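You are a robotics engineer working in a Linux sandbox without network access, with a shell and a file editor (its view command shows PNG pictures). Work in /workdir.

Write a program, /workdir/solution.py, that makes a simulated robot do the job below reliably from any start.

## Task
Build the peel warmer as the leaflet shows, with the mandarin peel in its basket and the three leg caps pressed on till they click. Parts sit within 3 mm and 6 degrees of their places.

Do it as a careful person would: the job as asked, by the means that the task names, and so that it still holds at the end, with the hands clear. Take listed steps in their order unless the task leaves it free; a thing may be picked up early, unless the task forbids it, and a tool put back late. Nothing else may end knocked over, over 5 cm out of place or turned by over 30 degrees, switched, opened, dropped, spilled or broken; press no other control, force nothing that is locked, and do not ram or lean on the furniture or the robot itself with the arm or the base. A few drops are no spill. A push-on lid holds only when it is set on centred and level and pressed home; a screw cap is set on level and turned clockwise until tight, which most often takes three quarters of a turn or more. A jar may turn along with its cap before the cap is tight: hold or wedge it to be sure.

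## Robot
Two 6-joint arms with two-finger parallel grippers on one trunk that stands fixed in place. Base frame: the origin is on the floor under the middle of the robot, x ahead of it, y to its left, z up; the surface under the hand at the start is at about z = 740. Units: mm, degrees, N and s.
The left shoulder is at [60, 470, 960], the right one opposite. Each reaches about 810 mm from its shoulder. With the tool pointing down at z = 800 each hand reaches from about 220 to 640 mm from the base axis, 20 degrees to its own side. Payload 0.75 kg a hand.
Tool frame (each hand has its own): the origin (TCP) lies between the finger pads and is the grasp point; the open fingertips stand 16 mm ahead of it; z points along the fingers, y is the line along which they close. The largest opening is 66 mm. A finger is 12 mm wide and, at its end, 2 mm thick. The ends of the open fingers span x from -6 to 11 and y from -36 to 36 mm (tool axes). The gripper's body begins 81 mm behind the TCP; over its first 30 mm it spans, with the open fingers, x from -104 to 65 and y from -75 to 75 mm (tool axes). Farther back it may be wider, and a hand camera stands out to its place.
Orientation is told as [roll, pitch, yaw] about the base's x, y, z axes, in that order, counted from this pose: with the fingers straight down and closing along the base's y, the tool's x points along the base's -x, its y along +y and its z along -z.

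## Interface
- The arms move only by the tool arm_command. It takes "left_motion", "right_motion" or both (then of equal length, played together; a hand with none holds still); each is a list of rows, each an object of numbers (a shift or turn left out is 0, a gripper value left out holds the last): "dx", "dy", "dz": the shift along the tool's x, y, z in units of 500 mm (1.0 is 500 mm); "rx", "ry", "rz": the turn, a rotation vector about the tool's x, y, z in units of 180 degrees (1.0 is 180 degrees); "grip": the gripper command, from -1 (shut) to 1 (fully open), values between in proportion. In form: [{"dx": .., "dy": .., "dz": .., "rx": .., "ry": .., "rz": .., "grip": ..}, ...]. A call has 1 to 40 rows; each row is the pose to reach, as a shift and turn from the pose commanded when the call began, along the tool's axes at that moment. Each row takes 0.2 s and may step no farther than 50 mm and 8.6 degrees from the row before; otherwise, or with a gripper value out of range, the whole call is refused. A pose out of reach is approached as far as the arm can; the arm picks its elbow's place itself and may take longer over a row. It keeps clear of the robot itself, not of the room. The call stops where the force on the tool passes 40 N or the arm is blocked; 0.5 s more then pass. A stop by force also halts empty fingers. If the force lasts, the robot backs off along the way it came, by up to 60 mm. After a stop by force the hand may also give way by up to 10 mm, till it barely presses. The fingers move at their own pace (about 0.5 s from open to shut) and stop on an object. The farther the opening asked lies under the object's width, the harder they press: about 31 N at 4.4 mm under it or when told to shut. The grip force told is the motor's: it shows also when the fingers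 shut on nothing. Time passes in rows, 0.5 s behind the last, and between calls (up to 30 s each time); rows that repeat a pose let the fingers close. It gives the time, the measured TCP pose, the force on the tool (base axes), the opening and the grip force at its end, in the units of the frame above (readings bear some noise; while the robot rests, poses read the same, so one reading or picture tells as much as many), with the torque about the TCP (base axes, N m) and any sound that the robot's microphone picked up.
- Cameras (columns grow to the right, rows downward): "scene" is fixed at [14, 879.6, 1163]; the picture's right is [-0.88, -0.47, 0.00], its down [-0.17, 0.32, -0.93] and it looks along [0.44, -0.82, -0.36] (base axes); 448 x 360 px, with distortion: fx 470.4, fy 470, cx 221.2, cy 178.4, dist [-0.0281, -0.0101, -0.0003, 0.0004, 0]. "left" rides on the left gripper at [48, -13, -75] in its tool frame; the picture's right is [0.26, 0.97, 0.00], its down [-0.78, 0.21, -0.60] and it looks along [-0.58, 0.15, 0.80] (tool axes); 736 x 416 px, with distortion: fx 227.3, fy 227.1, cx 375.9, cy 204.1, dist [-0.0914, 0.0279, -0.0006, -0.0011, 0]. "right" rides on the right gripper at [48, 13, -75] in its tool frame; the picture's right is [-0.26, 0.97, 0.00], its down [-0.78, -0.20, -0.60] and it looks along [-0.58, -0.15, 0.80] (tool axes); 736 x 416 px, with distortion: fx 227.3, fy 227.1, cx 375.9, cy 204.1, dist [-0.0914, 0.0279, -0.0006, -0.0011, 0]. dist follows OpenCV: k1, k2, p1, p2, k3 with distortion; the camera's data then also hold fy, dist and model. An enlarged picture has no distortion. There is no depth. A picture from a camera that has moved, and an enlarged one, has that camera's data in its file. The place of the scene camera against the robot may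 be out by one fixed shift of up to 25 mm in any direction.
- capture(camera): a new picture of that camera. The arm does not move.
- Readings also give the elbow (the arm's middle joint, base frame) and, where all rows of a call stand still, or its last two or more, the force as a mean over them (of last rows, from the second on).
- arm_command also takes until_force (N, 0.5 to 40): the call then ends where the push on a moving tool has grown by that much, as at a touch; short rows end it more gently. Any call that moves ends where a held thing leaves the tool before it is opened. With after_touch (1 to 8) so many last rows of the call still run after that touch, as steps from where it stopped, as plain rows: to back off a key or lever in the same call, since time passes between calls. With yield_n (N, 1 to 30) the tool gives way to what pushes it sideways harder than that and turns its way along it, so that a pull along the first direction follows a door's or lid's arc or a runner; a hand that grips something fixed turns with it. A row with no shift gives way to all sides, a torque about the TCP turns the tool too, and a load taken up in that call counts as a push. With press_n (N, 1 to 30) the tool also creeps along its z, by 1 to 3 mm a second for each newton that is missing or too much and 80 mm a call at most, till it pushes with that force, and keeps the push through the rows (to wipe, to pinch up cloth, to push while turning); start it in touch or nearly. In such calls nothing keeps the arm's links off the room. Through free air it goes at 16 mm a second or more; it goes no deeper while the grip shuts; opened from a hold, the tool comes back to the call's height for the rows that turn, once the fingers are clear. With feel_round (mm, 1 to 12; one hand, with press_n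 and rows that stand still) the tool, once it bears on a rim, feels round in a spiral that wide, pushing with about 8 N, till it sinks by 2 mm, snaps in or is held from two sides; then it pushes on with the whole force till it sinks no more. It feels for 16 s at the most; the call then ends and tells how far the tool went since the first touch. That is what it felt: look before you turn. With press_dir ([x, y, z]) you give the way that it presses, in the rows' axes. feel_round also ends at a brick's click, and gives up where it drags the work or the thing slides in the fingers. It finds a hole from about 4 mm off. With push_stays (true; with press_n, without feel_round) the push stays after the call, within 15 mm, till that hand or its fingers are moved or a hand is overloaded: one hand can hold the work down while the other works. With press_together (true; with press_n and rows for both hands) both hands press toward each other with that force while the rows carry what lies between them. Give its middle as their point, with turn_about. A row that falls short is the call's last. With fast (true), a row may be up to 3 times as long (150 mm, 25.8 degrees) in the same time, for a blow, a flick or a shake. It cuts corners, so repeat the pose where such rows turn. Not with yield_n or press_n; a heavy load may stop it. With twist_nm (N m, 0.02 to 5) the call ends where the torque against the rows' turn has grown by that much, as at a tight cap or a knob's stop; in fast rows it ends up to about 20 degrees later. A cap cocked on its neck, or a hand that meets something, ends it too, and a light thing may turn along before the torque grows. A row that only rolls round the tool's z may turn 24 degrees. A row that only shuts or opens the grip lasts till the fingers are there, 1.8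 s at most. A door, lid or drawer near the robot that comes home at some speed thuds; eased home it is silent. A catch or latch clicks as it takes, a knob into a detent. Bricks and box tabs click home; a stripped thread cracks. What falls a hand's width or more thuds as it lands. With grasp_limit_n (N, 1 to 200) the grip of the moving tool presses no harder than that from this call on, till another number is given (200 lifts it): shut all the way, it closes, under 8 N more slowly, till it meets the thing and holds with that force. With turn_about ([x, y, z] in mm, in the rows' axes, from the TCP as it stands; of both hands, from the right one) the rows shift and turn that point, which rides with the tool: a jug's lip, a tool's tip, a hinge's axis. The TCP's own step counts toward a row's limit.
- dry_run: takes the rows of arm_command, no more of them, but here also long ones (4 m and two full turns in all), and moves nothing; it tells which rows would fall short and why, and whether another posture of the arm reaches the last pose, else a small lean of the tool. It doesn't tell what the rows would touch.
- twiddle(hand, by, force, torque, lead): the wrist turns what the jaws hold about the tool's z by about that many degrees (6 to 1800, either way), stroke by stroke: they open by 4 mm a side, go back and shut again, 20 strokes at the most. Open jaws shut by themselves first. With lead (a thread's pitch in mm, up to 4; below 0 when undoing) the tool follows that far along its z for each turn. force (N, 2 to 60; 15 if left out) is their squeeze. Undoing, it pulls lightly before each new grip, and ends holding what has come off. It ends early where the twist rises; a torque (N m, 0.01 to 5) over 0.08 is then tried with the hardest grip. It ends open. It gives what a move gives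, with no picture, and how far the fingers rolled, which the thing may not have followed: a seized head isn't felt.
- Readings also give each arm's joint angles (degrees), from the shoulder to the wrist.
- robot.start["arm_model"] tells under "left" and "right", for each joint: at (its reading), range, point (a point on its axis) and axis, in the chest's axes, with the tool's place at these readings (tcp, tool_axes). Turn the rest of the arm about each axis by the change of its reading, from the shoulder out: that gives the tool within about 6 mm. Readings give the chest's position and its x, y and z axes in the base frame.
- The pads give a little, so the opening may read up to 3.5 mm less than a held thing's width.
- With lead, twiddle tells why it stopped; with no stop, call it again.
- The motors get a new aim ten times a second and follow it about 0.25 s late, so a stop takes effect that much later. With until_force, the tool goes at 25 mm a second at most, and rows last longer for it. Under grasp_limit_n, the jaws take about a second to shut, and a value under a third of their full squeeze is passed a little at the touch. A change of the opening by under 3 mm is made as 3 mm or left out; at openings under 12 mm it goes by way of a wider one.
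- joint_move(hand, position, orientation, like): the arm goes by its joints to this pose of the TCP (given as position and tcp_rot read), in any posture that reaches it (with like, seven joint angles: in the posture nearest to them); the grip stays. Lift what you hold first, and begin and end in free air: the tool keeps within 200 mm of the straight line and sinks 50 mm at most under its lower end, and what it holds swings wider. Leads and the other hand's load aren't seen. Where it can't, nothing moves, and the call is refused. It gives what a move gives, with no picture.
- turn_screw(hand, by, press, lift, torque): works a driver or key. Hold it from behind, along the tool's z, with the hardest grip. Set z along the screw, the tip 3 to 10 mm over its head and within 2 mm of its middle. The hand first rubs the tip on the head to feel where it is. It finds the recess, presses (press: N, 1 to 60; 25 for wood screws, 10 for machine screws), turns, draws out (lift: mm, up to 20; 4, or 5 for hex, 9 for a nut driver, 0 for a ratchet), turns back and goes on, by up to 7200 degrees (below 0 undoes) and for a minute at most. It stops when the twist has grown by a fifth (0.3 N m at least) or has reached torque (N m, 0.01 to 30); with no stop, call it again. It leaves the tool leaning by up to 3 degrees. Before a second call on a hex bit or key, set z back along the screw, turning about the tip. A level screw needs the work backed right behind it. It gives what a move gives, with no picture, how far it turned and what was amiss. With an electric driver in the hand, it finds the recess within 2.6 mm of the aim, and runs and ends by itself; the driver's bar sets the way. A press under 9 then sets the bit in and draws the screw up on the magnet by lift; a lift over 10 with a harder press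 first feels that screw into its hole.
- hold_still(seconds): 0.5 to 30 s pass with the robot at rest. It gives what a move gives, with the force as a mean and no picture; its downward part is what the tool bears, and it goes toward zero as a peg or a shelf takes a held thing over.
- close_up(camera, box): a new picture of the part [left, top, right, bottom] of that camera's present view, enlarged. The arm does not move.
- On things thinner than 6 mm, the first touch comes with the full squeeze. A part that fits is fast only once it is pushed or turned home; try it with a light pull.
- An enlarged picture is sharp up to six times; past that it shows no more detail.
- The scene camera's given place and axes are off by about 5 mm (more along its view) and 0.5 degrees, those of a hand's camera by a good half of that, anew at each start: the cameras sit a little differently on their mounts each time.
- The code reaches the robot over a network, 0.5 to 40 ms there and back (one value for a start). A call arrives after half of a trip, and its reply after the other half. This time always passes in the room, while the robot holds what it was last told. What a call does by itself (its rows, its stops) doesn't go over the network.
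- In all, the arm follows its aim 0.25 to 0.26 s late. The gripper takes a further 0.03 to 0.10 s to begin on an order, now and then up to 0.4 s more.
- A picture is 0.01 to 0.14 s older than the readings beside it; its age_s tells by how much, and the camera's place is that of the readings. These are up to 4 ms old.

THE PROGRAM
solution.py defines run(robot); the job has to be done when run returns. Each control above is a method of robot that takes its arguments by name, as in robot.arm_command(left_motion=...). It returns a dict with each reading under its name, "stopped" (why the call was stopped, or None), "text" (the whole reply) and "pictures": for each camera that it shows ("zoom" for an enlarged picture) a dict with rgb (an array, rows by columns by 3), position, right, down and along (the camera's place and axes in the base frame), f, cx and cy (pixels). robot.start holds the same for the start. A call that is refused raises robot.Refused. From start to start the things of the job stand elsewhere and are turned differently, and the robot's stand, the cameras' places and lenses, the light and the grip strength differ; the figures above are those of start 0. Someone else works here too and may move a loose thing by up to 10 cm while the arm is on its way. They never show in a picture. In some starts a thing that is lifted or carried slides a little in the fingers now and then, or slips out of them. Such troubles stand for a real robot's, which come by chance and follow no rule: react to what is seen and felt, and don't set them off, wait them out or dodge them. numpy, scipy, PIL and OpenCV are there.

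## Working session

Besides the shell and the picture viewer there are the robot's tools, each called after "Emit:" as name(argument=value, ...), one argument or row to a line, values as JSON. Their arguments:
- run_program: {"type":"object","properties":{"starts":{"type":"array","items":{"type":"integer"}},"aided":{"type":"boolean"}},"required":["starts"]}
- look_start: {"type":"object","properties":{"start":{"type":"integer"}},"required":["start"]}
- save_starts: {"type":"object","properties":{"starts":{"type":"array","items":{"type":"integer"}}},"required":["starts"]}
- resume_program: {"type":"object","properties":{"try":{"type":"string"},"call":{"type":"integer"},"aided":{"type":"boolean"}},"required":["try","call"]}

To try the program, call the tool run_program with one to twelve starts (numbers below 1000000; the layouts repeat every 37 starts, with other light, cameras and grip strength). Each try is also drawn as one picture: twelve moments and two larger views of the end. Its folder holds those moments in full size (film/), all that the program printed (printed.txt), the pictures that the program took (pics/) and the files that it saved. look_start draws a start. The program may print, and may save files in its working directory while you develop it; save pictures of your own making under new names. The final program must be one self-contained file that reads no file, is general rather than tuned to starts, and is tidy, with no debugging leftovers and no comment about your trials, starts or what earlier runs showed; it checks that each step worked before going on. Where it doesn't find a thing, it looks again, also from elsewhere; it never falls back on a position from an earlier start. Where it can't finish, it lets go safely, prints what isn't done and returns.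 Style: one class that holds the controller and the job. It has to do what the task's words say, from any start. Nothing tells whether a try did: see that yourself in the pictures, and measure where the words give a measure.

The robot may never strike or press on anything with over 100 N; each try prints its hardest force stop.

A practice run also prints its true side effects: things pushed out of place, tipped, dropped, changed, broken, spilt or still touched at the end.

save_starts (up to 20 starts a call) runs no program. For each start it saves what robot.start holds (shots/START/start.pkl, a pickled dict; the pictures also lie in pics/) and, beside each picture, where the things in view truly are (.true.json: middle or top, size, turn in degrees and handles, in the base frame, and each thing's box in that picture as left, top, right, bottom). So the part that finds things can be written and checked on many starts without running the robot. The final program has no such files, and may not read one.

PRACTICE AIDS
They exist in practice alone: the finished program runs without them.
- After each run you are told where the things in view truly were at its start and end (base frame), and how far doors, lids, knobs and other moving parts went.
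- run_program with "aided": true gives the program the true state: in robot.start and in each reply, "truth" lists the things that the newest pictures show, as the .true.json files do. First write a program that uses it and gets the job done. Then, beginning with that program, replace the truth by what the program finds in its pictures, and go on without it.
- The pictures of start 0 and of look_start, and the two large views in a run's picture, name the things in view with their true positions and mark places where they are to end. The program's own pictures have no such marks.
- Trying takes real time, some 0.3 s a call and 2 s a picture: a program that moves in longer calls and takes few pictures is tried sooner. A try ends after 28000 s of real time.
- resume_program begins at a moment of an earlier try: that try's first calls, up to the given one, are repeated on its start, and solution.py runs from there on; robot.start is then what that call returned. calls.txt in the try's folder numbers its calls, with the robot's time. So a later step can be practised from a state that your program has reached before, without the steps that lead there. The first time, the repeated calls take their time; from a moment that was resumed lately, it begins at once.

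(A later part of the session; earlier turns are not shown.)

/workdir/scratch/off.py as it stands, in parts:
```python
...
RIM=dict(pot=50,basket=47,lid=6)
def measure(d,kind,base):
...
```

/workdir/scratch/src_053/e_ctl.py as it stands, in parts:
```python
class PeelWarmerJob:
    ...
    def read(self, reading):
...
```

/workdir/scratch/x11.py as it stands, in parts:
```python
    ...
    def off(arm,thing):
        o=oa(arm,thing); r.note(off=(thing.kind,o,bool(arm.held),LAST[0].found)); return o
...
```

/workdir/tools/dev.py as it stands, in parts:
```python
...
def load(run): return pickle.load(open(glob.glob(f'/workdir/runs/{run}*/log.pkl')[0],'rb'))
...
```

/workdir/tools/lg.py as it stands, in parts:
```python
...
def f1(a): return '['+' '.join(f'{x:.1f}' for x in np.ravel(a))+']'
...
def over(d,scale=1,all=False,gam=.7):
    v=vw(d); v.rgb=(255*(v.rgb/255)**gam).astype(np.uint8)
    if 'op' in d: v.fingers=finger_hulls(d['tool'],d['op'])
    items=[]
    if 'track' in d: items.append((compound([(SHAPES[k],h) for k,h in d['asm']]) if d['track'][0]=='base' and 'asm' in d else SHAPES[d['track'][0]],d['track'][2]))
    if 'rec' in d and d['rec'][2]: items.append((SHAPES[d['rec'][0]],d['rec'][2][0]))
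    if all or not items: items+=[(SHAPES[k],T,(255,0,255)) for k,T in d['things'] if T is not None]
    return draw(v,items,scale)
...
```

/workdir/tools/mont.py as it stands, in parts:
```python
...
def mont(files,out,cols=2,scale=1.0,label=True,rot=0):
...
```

View /workdir/scratch/o.png

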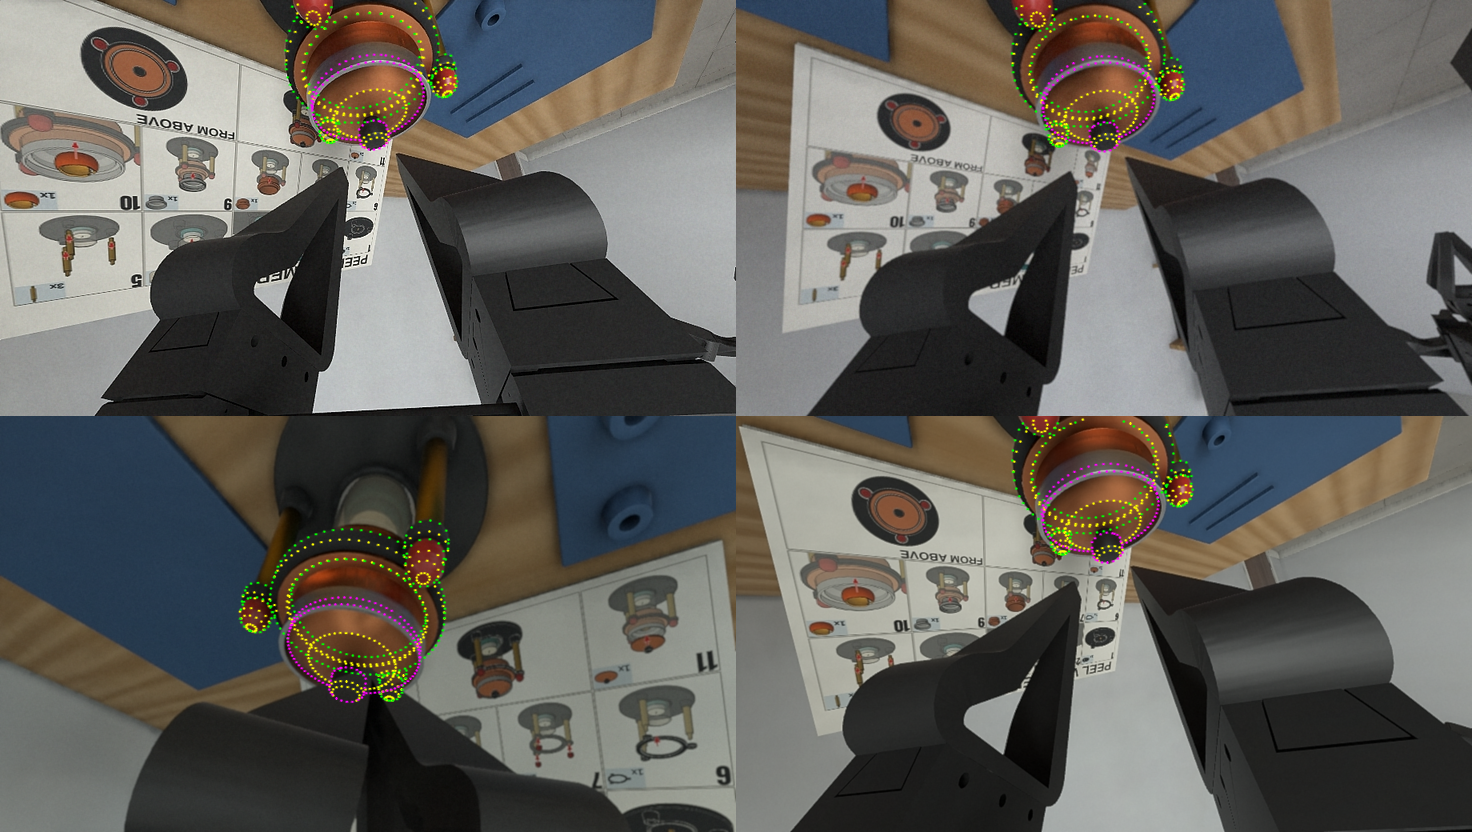

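```bash
cd /workdir; cat > scratch/off3.py <<'EOF'
__name__='x'
exec(open('/workdir/scratch/off.py').read())
D=[]
for path in sorted(glob.glob('/workdir/runs/054*/log.pkl')):
    log=pickle.load(open(path,'rb')); D.append([d for d in log if 'ref' in d and d['ref'][0]=='lid'])
for h in (0,6,16.5,27):
    RIM['lid']=h; M=[[measure(d,'lid',d['ref'][1]) for d in ds] for ds in D]
    P=np.array([[m['plane'][:2] for m in ms] for ms in M]); dev=P-P.mean(1,keepdims=True)
    print(h,'rms',np.sqrt((dev**2).sum(2).mean()).round(2),'max',np.linalg.norm(dev,axis=2).max().round(2),'means',' '.join(f1(p) for p in P.mean(1)))
print(np.array([[m['f'] for m in ms] for ms in M]).round(2).ravel()); print(np.array([[m['pf'] for m in ms] for ms in M]).round(2).ravel())
ims=[]
for ds in D[:4]:
    d=dict(ds[0]); d['track']=('base',1,d['ref'][1]); ims.append(over(d))
mont(ims,'/workdir/scratch/o.png',2)
EOF
python3 scratch/off3.py
```

```text
0 rms 0.37 max 0.79 means [1.8 0.8] [-0.2 0.9] [0.6 0.8] [0.4 -0.2] [-0.8 -1.0] [0.9 0.6] [-0.0 0.5] [-0.5 0.8]
6 rms 0.36 max 0.77 means [1.9 0.8] [-0.1 1.0] [0.6 0.8] [0.4 -0.1] [-0.8 -0.9] [0.9 0.6] [0.1 0.5] [-0.4 0.8]
16.5 rms 0.37 max 0.83 means [1.9 0.8] [-0.0 1.0] [0.6 0.8] [0.4 -0.1] [-0.8 -0.9] [1.0 0.5] [0.2 0.5] [-0.3 0.8]
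27 rms 0.42 max 0.89 means [1.9 0.9] [0.1 1.1] [0.7 0.8] [0.5 -0.1] [-0.8 -0.9] [1.0 0.5] [0.3 0.5] [-0.2 0.8]
[0.54 0.52 0.53 0.52 0.57 0.58 0.6  0.54 0.55 0.51 0.57 0.55 0.52 0.55 0.54 0.57 0.54 0.5  0.62 0.54 0.59 0.59 0.52 0.59 0.6  0.55 0.61 0.53 0.52 0.56 0.55 0.51 0.58 0.53 0.54 0.53 0.54 0.48 0.57
 0.58]
[0.56 0.56 0.51 0.67 0.57 0.57 0.55 0.51 0.6  0.53 0.56 0.49 0.48 0.56 0.57 0.52 0.53 0.52 0.56 0.55 0.6  0.56 0.58 0.55 0.53 0.55 0.54 0.56 0.59 0.47 0.67 0.57 0.62 0.59 0.58 0.54 0.53 0.46 0.63
 0.56]
```

View /workdir/scratch/o.png

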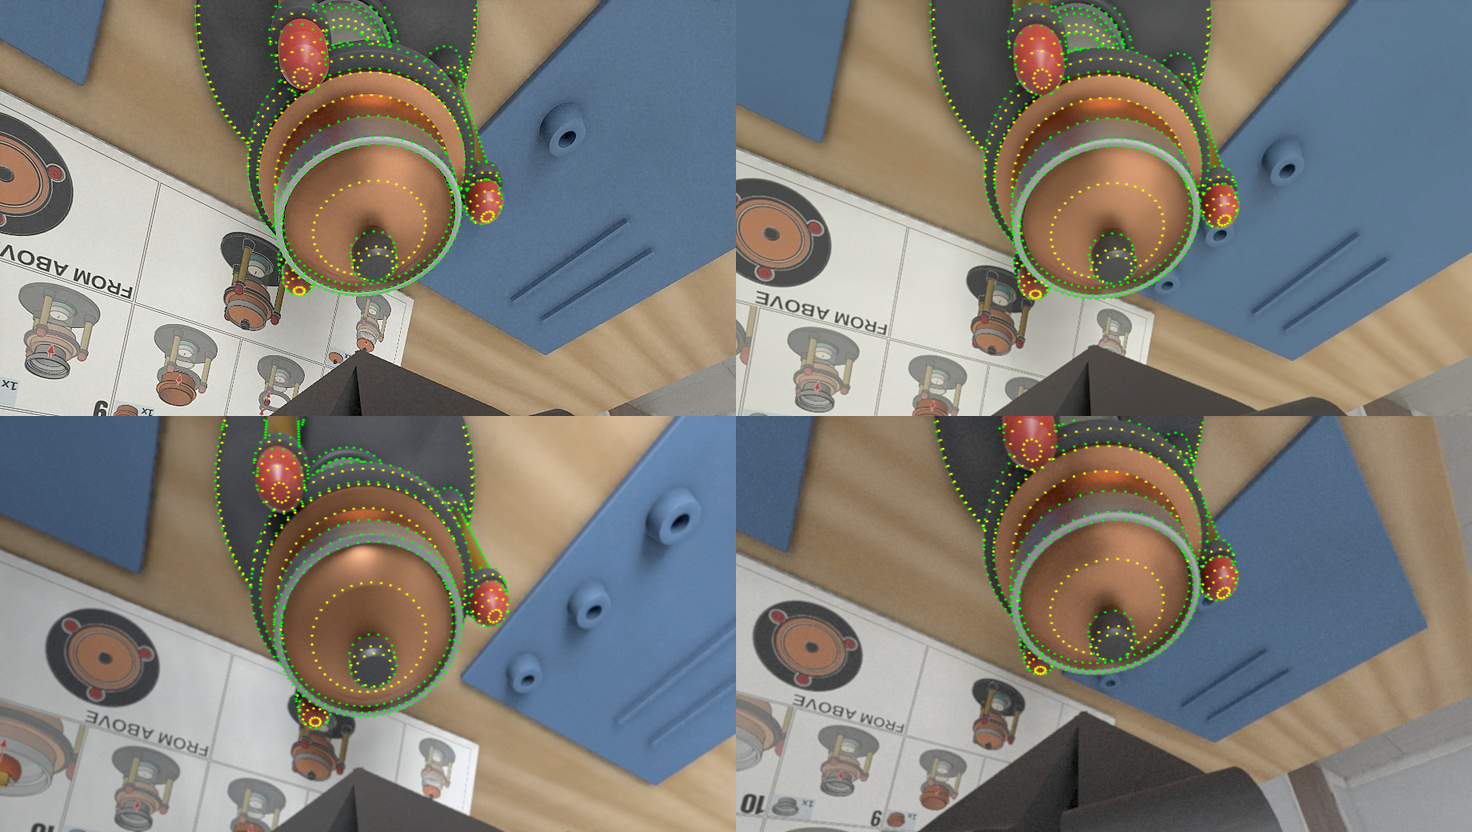

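```bash
cd /workdir && wc -l src/*.py && diff -r src scratch/src_053 && echo same && cat src/g_act.py
```

```text
  104 src/a_geom.py
  288 src/b_vis.py
   55 src/c_shapes.py
  173 src/c_tint.py
   78 src/d_grip.py
  145 src/d_kin.py
  159 src/e_ctl.py
  358 src/f_look.py
  121 src/f_plan.py
  435 src/g_act.py
    4 src/h_run.py
 1920 total
same

    # ---- Plans

    def carrier(self, thing):
        """The part that a part goes onto."""
        return next(other for other in self.parts if other.kind == thing.mate)

    def seat(self, thing):
        """Where a part is to end, on its carrier as that was last seen."""
        carrier = self.carrier(thing)
        return pose(apply(carrier.frame, [*thing.place, thing.seat - carrier.seat]), about_z(heading(self.base.frame)))

    def is_seated(self, thing, aside=2.8, above=2.5, tilt=4):
        miss = middle_of(thing) - apply(self.seat(thing), EZ * thing.solid.height / 2)
        return np.hypot(*miss[:2]) < aside and abs(miss[2]) < above and tilt_of(thing.frame) < tilt

    def is_near_seat(self, thing):
        return self.is_seated(thing, 15, 30, 40)

    def picks(self, arm, thing):
        """The ways to take hold of a part where it lies, easiest first. Those that were tried before come later."""
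        tilt, options = tilt_of(thing.frame), []
        if tilt > 5 and thing.kind != "ring":
            level = np.cross(EZ, thing.frame[:3, 2]) @ thing.frame[:3, :3]
            thing.frame = thing.frame @ pose(rotation=about_z(np.degrees(np.arctan2(-level[0], level[1]))))
        leans = (-20, -10, 0, 10, 20, 30, 40, 45, 50, 55, 60) if tilt < 45 else range(-175, 176, 5)
        azimuths = (0, 180) if 45 < tilt < 135 else range(0, 360, 15)
        for lean, side, azimuth in product(leans, (1, -1) if thing.hold[0] else (0,), azimuths):
            hold = grasp(thing.kind, lean, side, azimuth, lying=tilt > 45)
            tool = thing.frame @ hold
            if tool[2, 2] < -0.48 and not (thing.kind == "ring" and abs((azimuth + 90 * side) % 120 - 60) > 20):
                cost = self.effort(arm, tool, thing.width + 2 * thing.gap, rise=30)
                cost += 2 * sum(angle_of(inverse(failed) @ tool) < 25 for failed in thing.tried) ** 2
                if cost < np.inf:
                    options.append(Record(hold=hold, lean=lean, side=side, azimuth=azimuth, cost=cost))
        return sorted(options, key=lambda option: option.cost)

    def placing(self, arm, thing, grip, leeway=0.0):
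        """The easiest way to seat a part with some grip: its cost, and where the part is let go, from its seat."""
        seat, best = self.seat(thing), (np.inf, None)
        for drop in range(0, 46, 5) if thing.kind == "peel" else (0,):
            for spin in range(0, 360, 120 if thing.kind == "ring" else 12):
                end = pose(drop * EZ, about_z(spin))
                tool = seat @ end @ inverse(grip)
                cost = self.effort(arm, tool, thing.width + 7, thing.entry + 30, [thing], leeway) + drop / 2
                best = min(best, (cost, end), key=lambda option: option[0])
        return best

    def plan(self, arm, thing):
        """The easiest hold that serves both to pick a part up and to seat it: its cost, and the hold."""
        placings, best = {}, (np.inf, None)
        for option in self.picks(arm, thing):
            if option.cost >= best[0]:
                break
            key = (option.lean, option.side, option.azimuth % 120 if thing.kind == "ring" else 0)
            if key not in placings:
                usable = -20 <= option.lean <= (85 if thing.kind == "leg" else 60)
                placings[key] = self.placing(arm, thing, inverse(option.hold))[0] if usable else np.inf
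            cost = option.cost + placings[key] + ((option.lean - 22) / 20) ** 2
            best = min(best, (cost, option.hold), key=lambda option: option[0])
        return best

    def free_spots(self, arm, thing):
        """A few places on flat, free ground near a part, within an arm's reach. For an upright part they suit the
        arm that is nearer to its seat."""
        taker = self.arm_for(self.seat(thing)[:3, 3]) if tilt_of(thing.origin) < 45 else arm
        own, other, moved = (np.linalg.norm((GRID - point)[..., :2], axis=2)
                             for point in (arm.shoulder, taker.shoulder, thing.origin[:3, 3]))
        room = np.max([distance_transform_edt(self.ground == level) for level in (0, BOARD)], axis=0) * CELL
        for near in self.others(thing):
            room = np.minimum(room, np.linalg.norm((GRID - middle_of(near))[..., :2], axis=2) - near.solid.radius - 12)
        size = max(thing.solid.radius, thing.solid.height / 2)
        cost = np.abs(other - 410) + 3 * np.maximum(own - 600, 0) + 0.5 * moved
        cost += 3 * np.maximum(max(thing.solid.radius + 40, size + 15) - room, 0)
        cost[room < size + 6] = np.inf
        spots = []
        while len(spots) < 4 and cost.min() < np.inf:
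            cell = np.unravel_index(cost.argmin(), cost.shape)
            spots.append(GRID[cell] + (self.table + self.ground[cell] - self.dip) * EZ)
            cost[np.linalg.norm(GRID - GRID[cell], axis=2) < 60] = np.inf
        return spots

    def resting(self, arm, thing, grip, spots, leeway=0.0):
        """The easiest way to put a part down with some grip, upright if that can be, or else lying so that a
        leaning hand can take it next and stand it up: its cost and the part's pose."""
        across, best = unit(grip[1, :3] * [1, 1, 0]), (np.inf, None)
        tips = (90, -90) if thing.kind == "leg" else (0, 90, -90) if thing.kind in ROLLERS else (0,)
        for tip, spin in product(tips, range(0, 360, 20)):
            rotation = about_z(spin) @ turn(across * np.radians(tip))
            body, axis = (thing.solid.hull - EZ * thing.solid.height / 2) @ rotation.T, rotation[:, 2]
            for rank, spot in enumerate(spots):
                frame = pose(spot - EZ * body[:, 2].min() - axis * thing.solid.height / 2, rotation)
                tool = frame @ inverse(grip)
                if tool[2, 2] < -0.55:
                    cost = self.effort(arm, tool, thing.width + 7, 30, [thing], leeway) + 0.3 * rank
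                    if tip and cost + 30 < best[0]:
                        onward = leaning(np.degrees(np.arctan2(-axis[1], -axis[0])), 30)
                        onward = pose(apply(tool, PAD * EZ) + 3 * EZ, onward) @ pose(-PAD * EZ)
                        cost += min(self.effort(arm, onward, thing.width + 7, 30, [thing]), 15)
                    best = min(best, (cost + 30 * bool(tip), frame), key=lambda option: option[0])
        return best

    def plan_righting(self, arm, thing):
        """The easiest hold by which a part can be put down in a better way or place: its cost, and the hold."""
        spots, restings, best = self.free_spots(arm, thing), {}, (np.inf, None)
        for option in self.picks(arm, thing):
            key = (option.lean, option.side)
            if key not in restings:
                restings[key] = self.resting(arm, thing, inverse(option.hold), spots)[0]
            best = min(best, (option.cost + restings[key], option.hold), key=lambda option: option[0])
        return best

    # ---- Handling

    def grip_at(self, arm, thing, hold):
        """Bring the fingers round a thing, measuring it on the way, and shut them."""
        self.set_fingers(arm, thing.width + 2 * thing.gap)
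        for back in (60, 25):
            (self.travel if back == 60 else self.slide)(arm, backed(thing.frame @ hold, back), rest=3)
            before = thing.frame
            if not self.track(arm, thing, (3, 1.5)) or np.linalg.norm((thing.frame - before)[:3, 3]) > 15:
                raise RuntimeError("it is not where it was")
        tool = thing.frame @ hold
        for back in (15, 7, 2):
            self.steer(arm, backed(tool, back))
        self.settle(arm, tool, within=(0.9, 0.7))
        self.set_fingers(arm, 0, thing.squeeze)
        if not thing.width - 8 < arm.width < thing.width + 5:
            raise RuntimeError("the fingers did not close on it")

    def pick(self, arm, thing, hold):
        self.grip_at(arm, thing, hold)
        tool = tool_at(arm, arm.q)
        thing.grip, thing.origin, arm.held = inverse(tool) @ thing.frame, thing.frame, thing
        if thing.kind == "leg":
            for height in (3, 7, 12, 17):
                self.steer(arm, shifted(tool, height * EZ), thing.grip[:3, 3])
        self.slide(arm, shifted(tool, 35 * EZ), rest=3)
        self.check_hold(arm)

    def check_hold(self, arm):
        """Measure how the held part lies in the fingers."""
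        thing = arm.held
        if arm.width < thing.width - 8 or not self.track(arm, thing, (2, 4)) and thing.kind != "peel":
            raise RuntimeError("it is not seen in the fingers")

    def lower(self, arm, tool, point, force):
        """Let a point of a held part down to its place, giving way sideways and pushing lightly where it sticks.
        Tells how far above that place it has come to rest."""
        start = tool_at(arm, arm.q)
        miss, behind, push = apply(start, point) - apply(tool, point), 0.0, 0.0
        tool = shifted(start, -miss)
        while miss[2] > (0.6 if behind < 2 else 1.3):
            stuck = behind > 5
            if stuck and push >= force:
                break
            step = 0.0 if stuck else np.clip(miss[2], 1.5, 3.0)
            wanted = np.r_[0.4 * miss[:2], miss[2] - step]
            after = wanted + self.steer(arm, shifted(tool, wanted), point, push=1.6 * stuck)
            sunk, miss = miss[2] - after[2], after
            behind, push = max(0.0, behind + step - sunk), max(0.0, push + 1.6 * stuck - sunk / 2)
        return miss[2]

    def off_axis(self, arm, thing):
        """The level shift from the axis of the base and its legs to a nested part that has just been measured."""
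        nested = [other for other in self.things if other.kind in NESTED]
        firm = compound([(other.solid, other.home) for other in self.parts
                         if other.home is not None and other.kind not in (*NESTED, "peel")])
        view = self.close_look(arm, self.assembly)
        fit = refine(view, firm, self.base.frame, (3, 0.5), nested, (14,) + BLUR)
        place = apply(fit.frame if fit.found > FOUND else self.base.frame, thing.seat * EZ)
        return (thing.frame[:3, 3] - DEPTH_BIAS * unit(middle_of(thing) - view.frame[:3, 3]) - place) * [1, 1, 0]

    def centre(self, arm, thing):
        """Shift a nested part through its play toward the base's axis, so that the plays do not add up."""
        self.relax(arm)
        self.sight(arm, thing)
        if self.track(arm, thing, (2, 4)):
            aside = self.off_axis(arm, thing)
            self.settle(arm, shifted(tool_at(arm, arm.q), -aside), thing.grip[:3, 3], (1.0, 2.0))

    def press(self, arm, point, limit):
        """Push straight down, harder and harder, until it clicks or the force has reached a limit."""
        start = tool_at(arm, arm.q)
        for _ in range(12):
            sunk = (apply(tool_at(arm, arm.q), point) - apply(start, point))[2]
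            if self.clicked or np.linalg.norm(arm.force) > limit or sunk < -12:
                break
            self.steer(arm, shifted(start, sunk * EZ), point, push=4.0)

    def press_cap(self, cap):
        """Press a cap that is on its pin with the tips of the shut fingers."""
        top, options = apply(cap.frame, cap.solid.height * EZ), []
        for arm, turn_by, lean in product(self.arms.values(), range(-60, 61, 20), (0, 10, 20, 30, 40)):
            tip = np.array([min(lean / 4, 4), 0, 16])
            rotation = leaning(bearing(arm, top) + turn_by, lean)
            tool = pose(top - rotation @ tip, rotation)
            options.append((self.effort(arm, tool, 0, 30, [cap]) + lean / 20, arm, tool, tip))
        cost, arm, tool, tip = min(options, key=lambda option: option[0])
        if cost == np.inf:
            raise RuntimeError("there is no way to press it")
        self.set_fingers(arm, 0)
        self.travel(arm, backed(tool, 70))
        if not self.track(arm, cap, (3, 1.5)):
            raise RuntimeError("it is not where it was")
        tool = shifted(tool, apply(cap.frame, cap.solid.height * EZ) - top)
        self.slide(arm, shifted(tool, 10 * EZ))
        self.settle(arm, shifted(tool, 4 * EZ), tip)
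        self.clicked = False
        self.lower(arm, shifted(tool, -11 * EZ), tip, 8)
        self.press(arm, tip, 33)
        self.relax(arm)
        self.slide(arm, backed(shifted(tool, 15 * EZ), 50), rest=3)
        return self.clicked or self.track(arm, cap, (2, 2)) and self.is_seated(cap)

    def let_go(self, arm):
        thing = arm.held
        self.relax(arm)
        arm.held = None
        self.set_fingers(arm, thing.width + 7)
        tool = tool_at(arm, arm.q)
        self.steer(arm, shifted(backed(tool, 4), 2 * EZ))
        self.slide(arm, backed(tool, 60), rest=3)

    def sight(self, arm, thing):
        """Measure the base, and the part that another goes onto. Tells whether either was seen."""
        seen, carrier = self.track(arm, self.base, (3, 0.5)), self.carrier(thing)
        return carrier is not self.base and self.track(arm, carrier, (1.2 if seen else 3, 0.4)) or seen

    def put_on(self, arm, thing):
        """Carry a held part to its seat, line it up by sight and set it in. Where it sticks, lift it and aim anew."""
        def above(height, aside=(0, 0)):
            return shifted(self.seat(thing) @ end, [*aside, max(height - end[2, 3], 0)]) @ inverse(thing.grip)

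        for first in (True, False):
            end = self.placing(arm, thing, thing.grip, leeway=2.0)[1]
            if end is None:
                raise RuntimeError("it cannot be seated as it lies in the fingers")
            self.travel(arm, above(thing.entry + 35))
            self.check_hold(arm)
            if self.sight(arm, thing) or not first:
                break
            self.find_base_again(arm)
        self.slide(arm, above(thing.entry + 16), rest=3)
        for aside in SEARCH_PATTERN:
            for height in (thing.entry + 9, thing.entry + 4):
                self.check_hold(arm)
                self.sight(arm, thing)
                self.settle(arm, above(height, aside), thing.grip[:3, 3], (0.8, 2.0))
            self.settle(arm, above(thing.entry + 1.5, aside), thing.grip[:3, 3], (0.45, 1.5))
            self.clicked = False
            left = self.lower(arm, above(0, aside), thing.grip[:3, 3], {"peel": 0, "cap": 8}.get(thing.kind, 4))
            if left < thing.entered:
                if thing.kind == "cap":
                    self.press(arm, thing.grip[:3, 3], 26)
                if thing.kind in NESTED:
                    self.centre(arm, thing)
                return self.let_go(arm)
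            self.relax(arm)
            self.slide(arm, shifted(tool_at(arm, arm.q), (thing.entry + 22 - left) * EZ))
            self.slide(arm, above(thing.entry + 14), rest=3)
        raise RuntimeError("it does not go in")

    def put_down(self, arm, thing):
        """Put a held part on free ground, or else back where it was."""
        frame = self.resting(arm, thing, thing.grip, self.free_spots(arm, thing), leeway=1.0)[1]
        if frame is None or thing.kind == "leg" and tilt_of(thing.origin) < 10:
            frame = thing.origin
        tool, point = frame @ inverse(thing.grip), thing.grip[:3, 3]
        self.travel(arm, shifted(tool, 45 * EZ))
        self.slide(arm, shifted(tool, 22 * EZ))
        self.settle(arm, shifted(tool, 19 * EZ), point)
        self.lower(arm, shifted(tool, -1.5 * EZ), point, 1)
        self.let_go(arm)
        thing.fallen = thing.fallen or tilt_of(frame) > 45

    def has_dropped(self, arm):
        """Whether the held part is gone. The opening cannot tell that of a part held by its thin wall."""
        thing = arm.held
        return arm.width < thing.width - 8 or arm.slipped or thing.hold[0] > 0 and not self.track(arm, thing, (2, 4))

    def recover(self, arm):
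        """Get a hand clear after a setback, putting down what it still holds. A leg that drops over its stand is
        looked for there first."""
        thing = arm.held
        if thing and self.has_dropped(arm):
            thing.fallen, arm.held = True, None
            if thing.kind == "leg" and np.linalg.norm((thing.frame - thing.origin)[:3, 3]) < 45:
                thing.frame = thing.origin
            elif not self.is_near_seat(thing):
                self.lose(thing)
        if arm.held:
            self.slide(arm, shifted(tool_at(arm, arm.q), 30 * EZ))
            self.take_aim(arm)
            self.track(arm, thing, (2, 4))
            self.put_down(arm, thing)
        elif not arm.parked:
            if tool_at(arm, arm.q)[2, 3] < self.table + 200:
                self.set_fingers(arm, max(arm.opening, arm.width + 10))
                self.slide(arm, backed(tool_at(arm, arm.q), 40))
            self.take_aim(arm)

    # ---- The job

    def peel_is_in(self, arm, peel):
        """Whether a warm colour is seen at the bottom of the grey basket."""
        basket = self.carrier(peel)
        self.set_fingers(arm, 0)
        options = self.viewpoints(arm, middle_of(basket), (200, 240, 280))
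        self.go_look(arm, options, lambda o: o.strain + 30 * o.sight[2])
        self.sight(arm, peel)
        view = self.close_look(arm, basket)
        steps = range(-24, 25, 3)
        places = apply(basket.frame, [p for p in product(steps, steps, (4, 12, 20)) if np.hypot(*p[:2]) < 25])
        places = places[~hidden_by_solid(basket.solid, basket.frame, places, view.frame[:3, 3])]
        red, _, blue = sample(view.tone, project(view, places)[0][None])[0].T
        return np.ptp(np.percentile(red - blue, [10, 88])) > 0.18

    def sits(self, arm, thing):
        """Check that a part is in its seat. A cap that is on its pin but has not clicked is pressed home."""
        if thing.kind == "peel":
            return self.peel_is_in(arm, thing)
        if thing.kind == "cap" and self.clicked:
            return True
        self.sight(arm, thing)
        before, thing.frame = thing.frame, self.seat(thing)
        if self.track(arm, thing, (2, 2), strict=True):
            if thing.kind == "cap" and self.is_seated(thing, 5, 12, 25):
                return self.press_cap(thing)
            if self.is_seated(thing):
                return thing.kind != "lid" or np.linalg.norm(self.off_axis(arm, thing)) < 2.1 + 0.2 * thing.attempts
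        thing.frame = before
        return False

    def mount(self, thing):
        """One attempt at a part: seat it, or put it down so that it can be seated. Tells whether it sits."""
        may_sit = thing.fallen and (thing.frame is None or self.is_near_seat(thing))
        if may_sit or self.base.last is not None:
            arm = self.arm_for(middle_of(self.base))
            self.find_base_again(arm)
            if may_sit and self.sits(arm, thing):
                return True
        arm = self.inspect(thing)
        if thing.kind == "cap" and self.is_seated(thing, 5, 12, 25):
            return self.press_cap(thing)
        if self.is_near_seat(thing) and self.sits(arm, thing):
            return True
        thing.origin = thing.frame
        for plan in (self.plan, self.plan_righting):
            _, hold, arm = min(((*plan(arm, thing), arm) for arm in self.arms.values()), key=lambda option: option[0])
            if hold is not None:
                break
        else:
            raise RuntimeError("there is no way to take it")
        thing.tried.append(thing.frame @ hold)
        self.pick(arm, thing, hold)
        if plan == self.plan_righting:
            self.put_down(arm, thing)
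            return False
        self.put_on(arm, thing)
        thing.fallen = True
        return self.sits(arm, thing)

    def next_part(self, kind):
        """A loose part of some kind. Legs and caps go first to the socket that is farthest from their arm."""
        loose = [thing for thing in self.parts if thing.kind == kind and thing.home is None]
        thing = min(loose, key=lambda t: np.inf if t.frame is None else t.frame[0, 3])
        if kind in ("leg", "cap"):
            shoulder = self.arms["left" if kind == "leg" else "right"].shoulder
            taken = [other.place for other in self.parts if other.kind == kind and other.home is not None]
            thing.place = max(set(SOCKETS) - set(taken),
                              key=lambda place: np.linalg.norm(apply(self.base.frame, [*place, 0]) - shoulder))
        return thing

    def get_clear(self):
        """Free both hands; where a held part cannot be put down, try again, and at last just let it go."""
        for arm in self.arms.values():
            for last in (False, False, True):
                try:
                    if last and arm.held:
                        self.let_go(arm)
                    self.recover(arm)
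                    break
                except self.setbacks as setback:
                    print(f"{arm.hand} hand: {setback}")

    def fit_part(self, thing):
        """Work at a part until it sits. Tells whether that came about."""
        self.clicked = False
        while thing.attempts < 12:
            try:
                if self.mount(thing):
                    thing.home = pose([*thing.place, thing.seat])
                    self.move_base(self.base.frame)
                    return True
                print(f"{thing.name}: not seated yet")
            except self.setbacks as setback:
                print(f"{thing.name}: {setback}")
                self.get_clear()
            thing.attempts += 1
        return False

    def check_caps(self):
        """See to each fitted cap again. Only a press tells whether it is still home."""
        self.popped = False
        for cap in self.parts:
            if cap.kind == "cap" and cap.home is not None:
                cap.home, cap.attempts, cap.fallen = None, 0, True
                self.fit_part(cap)

    def build(self):
        self.get_ready()
        point = self.base.frame[:3, 3] + 50 * EX
        self.look_over(self.arm_for(point), point, (360, 400), slope=0.35)
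        self.find(self.parts)
        for kind in [thing.kind for thing in self.parts[1:]]:
            thing = self.next_part(kind)
            if not self.fit_part(thing):
                raise RuntimeError(f"the {thing.name} could not be fitted")
            if self.popped:
                self.check_caps()

    def run(self):
        try:
            self.build()
        except self.setbacks as setback:
            print(f"Giving up: {setback}")
            self.get_clear()
        for arm in self.arms.values():
            try:
                self.park(arm)
            except self.setbacks as setback:
                print(f"{arm.hand} hand: {setback}")
        missing = [thing.name for thing in self.parts if thing.home is None]
        print("Not fitted: " + ", ".join(missing) if missing else "The peel warmer is built.")
```

```bash
cd /workdir && cat tools/ed.py tools/mk.sh && cat scratch/x7.py && echo ------- && cat scratch/x11.py && cat scratch/off.py
```

```text
import os; os.chdir('/workdir')
def sub(f,a,b):
    f=('src/'+f+'.py').replace('.py.py','.py') if '/' not in f else f
    s=open(f).read(); assert s.count(a)==1,(f,a,s.count(a)); open(f,'w').write(s.replace(a,b))
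def fn(f,name,new):
    """replace a function or method by name"""
    import re
    f=('src/'+f+'.py').replace('.py.py','.py'); s=open(f).read(); m=list(re.finditer(r'^( *)(@staticmethod\n *)?def '+name+r'\(',s,re.M)); assert len(m)==1,(f,name,len(m)); m=m[0]
    ind=len(m.group(1)); lines=s[m.end():].split('\n'); n=1
    while n<len(lines) and (not lines[n].strip() or len(lines[n])-len(lines[n].lstrip())>ind): n+=1
    while not lines[n-1].strip(): n-=1
    end=m.end()+len('\n'.join(lines[:n]))
    open(f,'w').write(s[:m.start()]+new.strip('\n')+s[end:] if new.strip() else s[:m.start()].rstrip('\n')+s[end:])
#!/bin/bash
# mk.sh extra.py : development build
cd /workdir; cat src/[a-y]_*.py tools/hooks.py "$@" > solution.py

def run(robot):
    r,j=spy(robot); j.setbacks=(RuntimeError,)
    try: j.run()
    finally: r.save(); print('cpu',round(time.process_time()))
-------

def run(robot):
    r,j=spy(robot); j.setbacks=(RuntimeError,)
    fp,oa=j.fit_part,j.off_axis
    def off(arm,thing):
        o=oa(arm,thing); r.note(off=(thing.kind,o,bool(arm.held),LAST[0].found)); return o
    def fit(thing):
        if thing.kind=='pot':
            keep=('arms','dip','table','ground','relief','span','leaflet','parts','base','stands')
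            r.note(snap=pickle.dumps({k:getattr(j,k) for k in keep}))
        o=fp(thing)
        if o and thing.kind in NESTED:
            r.tag='ref_'+thing.kind
            for hand,views in (('right',((0,0),(-50,.7),(50,.7))),('left',((0,0),(0,.7)))):
                arm=j.arms[hand]; j.set_fingers(arm,0); top=apply(j.base.frame,140*EZ)
                for turn_by,slope in views:
                    wanted=about_z(bearing(arm,top)+turn_by)@unit([slope,0,-1])
                    try:
                        j.go_look(arm,j.viewpoints(arm,top,(170,200,240),leans=range(-30,51,10)),lambda o:o.strain+angle(o.sight,wanted)/3)
                    except RuntimeError: continue
                    j.track(arm,j.base,(3,.5)); j.photo(arm,top,85); r.note(ref=(thing.kind,j.base.frame.copy()))
            j.park(j.arms['left'])
        return o
    j.fit_part,j.off_axis=fit,off
    try: j.run()
    finally:
        for d in r.log:
            if not (d['tag'].startswith('ref') or d['tag'] in NESTED+('peel',)): d['pictures']={}
        r.save(); print('cpu',round(time.process_time()))
exec(open('/workdir/tools/lg.py').read())
from multiprocessing import get_context
NAME=dict(pot='copper pot',basket='steeping basket',lid='copper lid',base='peel warmer base')
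RIM=dict(pot=50,basket=47,lid=6)
def measure(d,kind,base):
    v=vw(d); v.fingers=finger_hulls(d['tool'],d['op'])
    asm=d['asm']; nested=[Record(kind=k,solid=SHAPES[k],frame=base@h) for k,h in asm if k in NESTED]
    firm=compound([(SHAPES[k],h) for k,h in asm if k not in (*NESTED,'peel')])
    f=refine(v,firm,base,(3,.5),nested,(14,)+BLUR)
    others=[Record(kind=k,solid=SHAPES[k],frame=f.frame@h) for k,h in asm if k!=kind]
    p=refine(v,SHAPES[kind],f.frame@pose([0,0,PARTS[kind].seat]),(2,2),others,(14,)+BLUR)
    inv=inverse(f.frame); eye=apply(inv,v.frame[:3,3]); rim=apply(inv@p.frame,RIM[kind]*EZ)-EZ*(RIM[kind]+PARTS[kind].seat); eye=eye-EZ*(RIM[kind]+PARTS[kind].seat)
    s=unit(rim-eye); R=f.frame[:3,:3]
    return dict(raw=R@rim,s=R@s,plane=R@(rim-s*rim[2]/s[2]),f=f.found,n=f.count,pf=p.found,h=d['h'],dist=np.linalg.norm(eye),caps=None)
def one(path):
    log=pickle.load(open(path,'rb')); T={}; out={}
    for i,d in enumerate(log):
        tr=d.get('truth') or []
        for t in (tr['things'] if isinstance(tr,dict) else tr): T[t['name']]=np.array(t['centre'])
        if 'off' in d: out.setdefault(d['off'][0],dict(off=[],ref=[]))['off'].append((d['off'][1][:2],d['off'][2],d['off'][3],(T[NAME[d['off'][0]]]-T[NAME['base']])[:2],i))
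        if 'ref' in d:
            kind,base=d['ref']; o=out[kind]; o['ref'].append(measure(d,kind,base)); o['true']=(T[NAME[kind]]-T[NAME['base']])[:2]
    return path.split('/')[-2],out
if __name__=='__main__':
  with get_context('fork').Pool(2) as p: res=p.map(one,sorted(glob.glob(f'/workdir/runs/{sys.argv[1]}*/log.pkl')))
  pickle.dump(res,open('/workdir/scratch/off.pkl','wb'))
  for run,out in res:
    for kind,o in out.items():
        print(run[4:],kind,'true',f1(o['true']),'prod',' '.join(f"{'H' if h else 'F'}{f1(x)}t{f1(t)}" for x,h,f,t,i in o['off']))
        print('     ',' | '.join(f"{m['h'][0]}{angle(m['s'],-EZ):.0f} {f1(m['plane'][:2])} dz{m['raw'][2]:.1f}" for m in o['ref']))
```

```bash
cd /workdir && cat src/a_geom.py src/e_ctl.py
```

```text
"""Builds the peel warmer in the leaflet's order.

Each arm first learns its own errors by sighting the base from several sides. The parts are found by their colours
and measured by fitting their outlines in the hands' cameras. Each is then picked up, measured in the fingers, lined
up over its seat, lowered by feel and checked; a part that slips, falls or has been moved is looked for again.
Lengths are in mm, and poses are 4 by 4 matrices in the robot's base frame.
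"""
from itertools import product
from types import SimpleNamespace as Record

import cv2
import numpy as np
from scipy.ndimage import distance_transform_edt
from scipy.optimize import least_squares
from scipy.spatial import ConvexHull
from scipy.spatial.transform import Rotation

TABLE = 740.0  # about the height of the table
BOARD = 8.0  # thickness of the boards that the parts come on
CELL = 2.0  # size of a cell of the table's map
GRID = np.stack(np.meshgrid(np.arange(200, 800, CELL), np.arange(-800, 800, CELL), [0], indexing="ij"), -1)[:, :, 0]
SEARCH_AREA = GRID[20:250:10, 85:-85:10].reshape(-1, 3)
FOUND = 0.4  # share of a part's edges that a picture has to show
FAINT = ("chimney", "peel")  # parts with weak or ragged edges
ROLLERS = ("holder", "tealight", "cap")  # parts that may be laid on their side
REVERSIBLE = ("chimney", "peel")  # parts that are the same either way up
NESTED = ("pot", "basket", "lid")  # parts that sit in one another, each with some play
DEPTH_BIAS = 1.5  # by how much the fitted outline of a nested part lies too far from the camera
# Bearings and slopes from which to look at a part, and sideways shifts with which to try a seat.
LOOKS = ((0, 0.55), (45, 0.7), (-45, 0.7), (0, 0.3), (0, 0.9), (80, 0.5), (-80, 0.5))
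SEARCH_PATTERN = ((0, 0), (0, 0), (1.3, 0.8), (-1.3, 0.8), (0, -1.5), (0, 2.7), (-2.3, -1.4), (2.3, -1.4))


# ---- Geometry

EX, EY, EZ = np.eye(3)


def unit(v):
    v = np.asarray(v, float)
    return v / np.maximum(np.linalg.norm(v, axis=-1, keepdims=True), 1e-9)


def turn(vector):
    """Rotation matrix of a rotation vector (radians)."""
    return cv2.Rodrigues(np.asarray(vector, float))[0]


def turn_vector(matrix):
    return Rotation.from_matrix(matrix).as_rotvec()


def angle(a, b):
    return np.degrees(np.arccos(np.clip(unit(a) @ unit(b), -1, 1)))


def pose(position=(0, 0, 0), rotation=np.eye(3)):
    result = np.eye(4)
    result[:3, :3], result[:3, 3] = rotation, position
    return result


def inverse(frame):
    return pose(-frame[:3, :3].T @ frame[:3, 3], frame[:3, :3].T)


def apply(frame, points):
    return np.asarray(points, float) @ frame[:3, :3].T + frame[:3, 3]


def shifted(frame, shift):
    return pose(frame[:3, 3] + shift, frame[:3, :3])


def nudged(frame, twist):
    """A frame shifted by twist[:3] and turned about its origin by twist[3:]."""
    return pose(frame[:3, 3] + twist[:3], turn(twist[3:]) @ frame[:3, :3])


def twist_to(start, goal):
    return np.r_[goal[:3, 3] - start[:3, 3], turn_vector(goal[:3, :3] @ start[:3, :3].T)]


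def about_y(radians):
    return turn(EY * radians)


def about_z(degrees):
    return turn(EZ * np.radians(degrees))


def angle_of(frame):
    return np.degrees(np.linalg.norm(turn_vector(frame[:3, :3])))


def heading(frame):
    return np.degrees(np.arctan2(frame[1, 0], frame[0, 0]))


def nearest_third(frame, other):
    """Of the three like-looking turns of a frame about its axis, the one nearest to another frame."""
    return frame @ pose(rotation=about_z(120 * np.round(heading(inverse(frame) @ other) / 120)))




class PeelWarmerJob:
    """The arm controller and the job."""

    def __init__(self, robot):
        self.robot = robot
        self.setbacks = (RuntimeError, ValueError, cv2.error, robot.Refused)
        self.arms = {hand: self.describe_arm(hand) for hand in HANDS}
        self.table = TABLE
        self.ground = np.full(GRID.shape[:2], np.nan)
        self.relief = np.full(GRID.shape[:2], BOARD)
        self.dip = 0.0
        self.span = (-570.0, 570.0)
        self.leaflet = None
        self.sightings = []
        self.parts = [Record(kind=kind, solid=SHAPES[kind], frame=None, grip=None, home=None, last=None, fallen=False,
                             share=0.0, place=(0, 0), origin=None, attempts=0, tried=[], **vars(PARTS[kind]))
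                      for kind in PARTS for _ in range(3 if kind in ("leg", "cap") else 1)]
        self.base = self.parts[0]
        self.base.home = np.eye(4)
        self.stands = []
        self.clicked = self.popped = False
        self.read(robot.start)

    @property
    def things(self):
        """All that is known to be on the table."""
        return [thing for thing in self.parts + self.stands if thing.frame is not None]

    @property
    def assembly(self):
        """The base with all that is seated on it, as one thing."""
        members = [(thing.solid, thing.home) for thing in self.parts if thing.home is not None]
        return Record(kind="base", solid=compound(members), frame=self.base.frame)

    # ---- Arms

    def describe_arm(self, hand):
        start = self.robot.start
        model = start["arm_model"][hand]
        shoulder, elbow, wrist = (np.array(model["point"][k]) for k in (1, 3, 5))
        links = np.linalg.norm([elbow - shoulder, wrist - elbow, model["tcp"] - wrist], axis=1)
        tool, camera = self.read_pose(start, hand), self.picture_pose(start["pictures"][hand])
        mount = pose(CAMERA_PLACES[hand], tool[:3, :3].T @ camera[:3, :3])
        return Record(hand=hand, shoulder=shoulder + start["chest position"], links=links, mount=mount, eye=mount,
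                      bias=(camera - tool @ mount)[:3, 3], trim=np.zeros(16), aim=None, way=np.zeros(6),
                      opening=66.0, held=None, wood=None, parked=False, slipped=False)

    @staticmethod
    def read_pose(reading, hand):
        rotation = Rotation.from_euler("xyz", reading[hand + "_tcp_rot"], degrees=True).as_matrix()
        return pose(reading[hand + "_position"], rotation @ TOOL_DOWN)

    @staticmethod
    def picture_pose(picture):
        axes = np.array([picture["right"], picture["down"], picture["along"]]).T
        return pose(picture["position"], Rotation.from_matrix(axes).as_matrix())

    def read(self, reading):
        for hand, arm in self.arms.items():
            self.set_joints(arm, solve_joints(arm, shifted(self.read_pose(reading, hand), arm.bias)))
            arm.width = reading[hand + "_gripper_width"]
            arm.force = np.array(reading[hand + "_ft_force"])
        heard = str(reading.get("heard"))
        self.clicked |= "snap" in heard or "click" in heard
        self.popped |= "pop" in heard
        return reading

    @staticmethod
    def set_joints(arm, q):
        arm.q = q
        if arm.held:
            arm.held.frame = tool_at(arm, q) @ arm.held.grip

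    def take_aim(self, arm):
        """Give the motors a known aim at the arm's present place."""
        aim = forward(arm, arm.q + lag(arm, arm.q).mean(axis=0))
        angles = Rotation.from_matrix(aim[:3, :3] @ TOOL_DOWN).as_euler("xyz", degrees=True)
        self.read(self.robot.joint_move(hand=arm.hand, position=aim[:3, 3].tolist(), orientation=angles.tolist()))
        arm.aim = solve_joints(arm, aim)

    def send(self, arm, aims, pace=45.0, rest=2, **options):
        """Lead the motors through some joint aims, at most pace (mm) in a row, and let them rest."""
        rows, last, arm.parked = [], arm.aim, False
        for aim in aims:
            count = 1
            while True:
                steps = [last + (aim - last) * k / count for k in range(count + 1)]
                frames = [forward(arm, q) for q in steps]
                moves = np.array([twist_to(a, b) for a, b in zip(frames, frames[1:])])
                excess = max(np.linalg.norm(moves[:, :3], axis=1).max() / pace,
                             np.degrees(np.linalg.norm(moves[:, 3:], axis=1).max()) / 8,
                             np.degrees(np.abs(aim - last).max()) / count / 12)
                if excess <= 1:
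                    break
                count = int(np.ceil(count * excess))
            rows += steps[1:]
            last = aim
        rows += [last] * rest
        while rows:
            origin, batch = inverse(forward(arm, arm.aim)), []
            for q in rows[:40]:
                step = origin @ forward(arm, q)
                if batch and angle_of(step) > 150:
                    break
                values = np.r_[step[:3, 3] / 500, turn_vector(step[:3, :3]) / np.pi, arm.opening / 33 - 1]
                batch.append(dict(zip(("dx", "dy", "dz", "rx", "ry", "rz", "grip"), values.tolist())))
            reply = self.read(self.robot.arm_command(**{arm.hand + "_motion": batch}, **options))
            arm.aim, rows = rows[len(batch) - 1], rows[len(batch):]
            arm.slipped = "left the tool" in (reply["stopped"] or "")
            if reply["stopped"]:
                arm.aim = arm.q
                raise RuntimeError(reply["stopped"])
        if rest and np.abs(arm.aim - arm.q).max() > np.radians(8):
            self.take_aim(arm)
            raise RuntimeError("the arm does not get there")

    def drive(self, arm, path, pace=45.0, rest=2):
        """Bring the readings along a joint path. Each aim leads its joint by the lag that friction causes."""
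        aims, last, lead = [], arm.q, np.clip(arm.aim - arm.q, *lag(arm, arm.q))
        for q in path:
            way = np.clip((q - last) / np.radians(0.1), -1, 1)
            backward, onward = lag(arm, q)
            lead = lead + np.abs(way) * (np.where(way > 0, onward, backward) - lead)
            aims.append(q + lead)
            arm.way, last = np.where(np.abs(way) > 0.5, np.sign(way), arm.way), q
        self.send(arm, aims, pace, rest)

    def steer(self, arm, tool, point=PAD * EZ, slack=1.0, push=0.0):
        """One small, exact step toward a tool pose, with a further push (N) straight down if asked."""
        step = fine_step(arm, tool, point, slack)
        step += push * -jacobian(arm, arm.q, apply(tool, point))[2] / STIFFNESS
        play = 0.8 * np.ptp(lag(arm, arm.q), axis=0) * np.sign(step) * (step * arm.way < 0)
        arm.way = np.where(step != 0, np.sign(step), arm.way)
        self.send(arm, [arm.aim + step + play], pace=6, rest=1)
        return apply(tool_at(arm, arm.q), point) - apply(tool, point)

    def settle(self, arm, tool, point=PAD * EZ, within=(0.4, 1.5)):
        """Steer a point of the tool to its place, within some millimetres sideways and in height. Stop pushing if
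        it has come down on something."""
        behind = 0.0
        for _ in range(7):
            now = tool_at(arm, arm.q)
            miss = apply(now, point) - apply(tool, point)
            if np.hypot(*miss[:2]) < within[0] and abs(miss[2]) < within[1] and angle_of(inverse(now) @ tool) < 1.5:
                break
            above = self.steer(arm, tool, point, within[1] / within[0])[2]
            behind = behind + above if above > max(1, miss[2] - 0.5) else 0.0
            if behind > 6:
                return self.relax(arm)

    def relax(self, arm):
        """Stop pushing."""
        self.send(arm, [arm.q + np.clip(arm.aim - arm.q, *lag(arm, arm.q))], rest=1)

    def set_fingers(self, arm, opening, squeeze=200):
        arm.opening = float(min(opening, 66))
        self.send(arm, [], rest=3 if opening else 8 if squeeze < 30 else 5, grasp_limit_n=squeeze)
```

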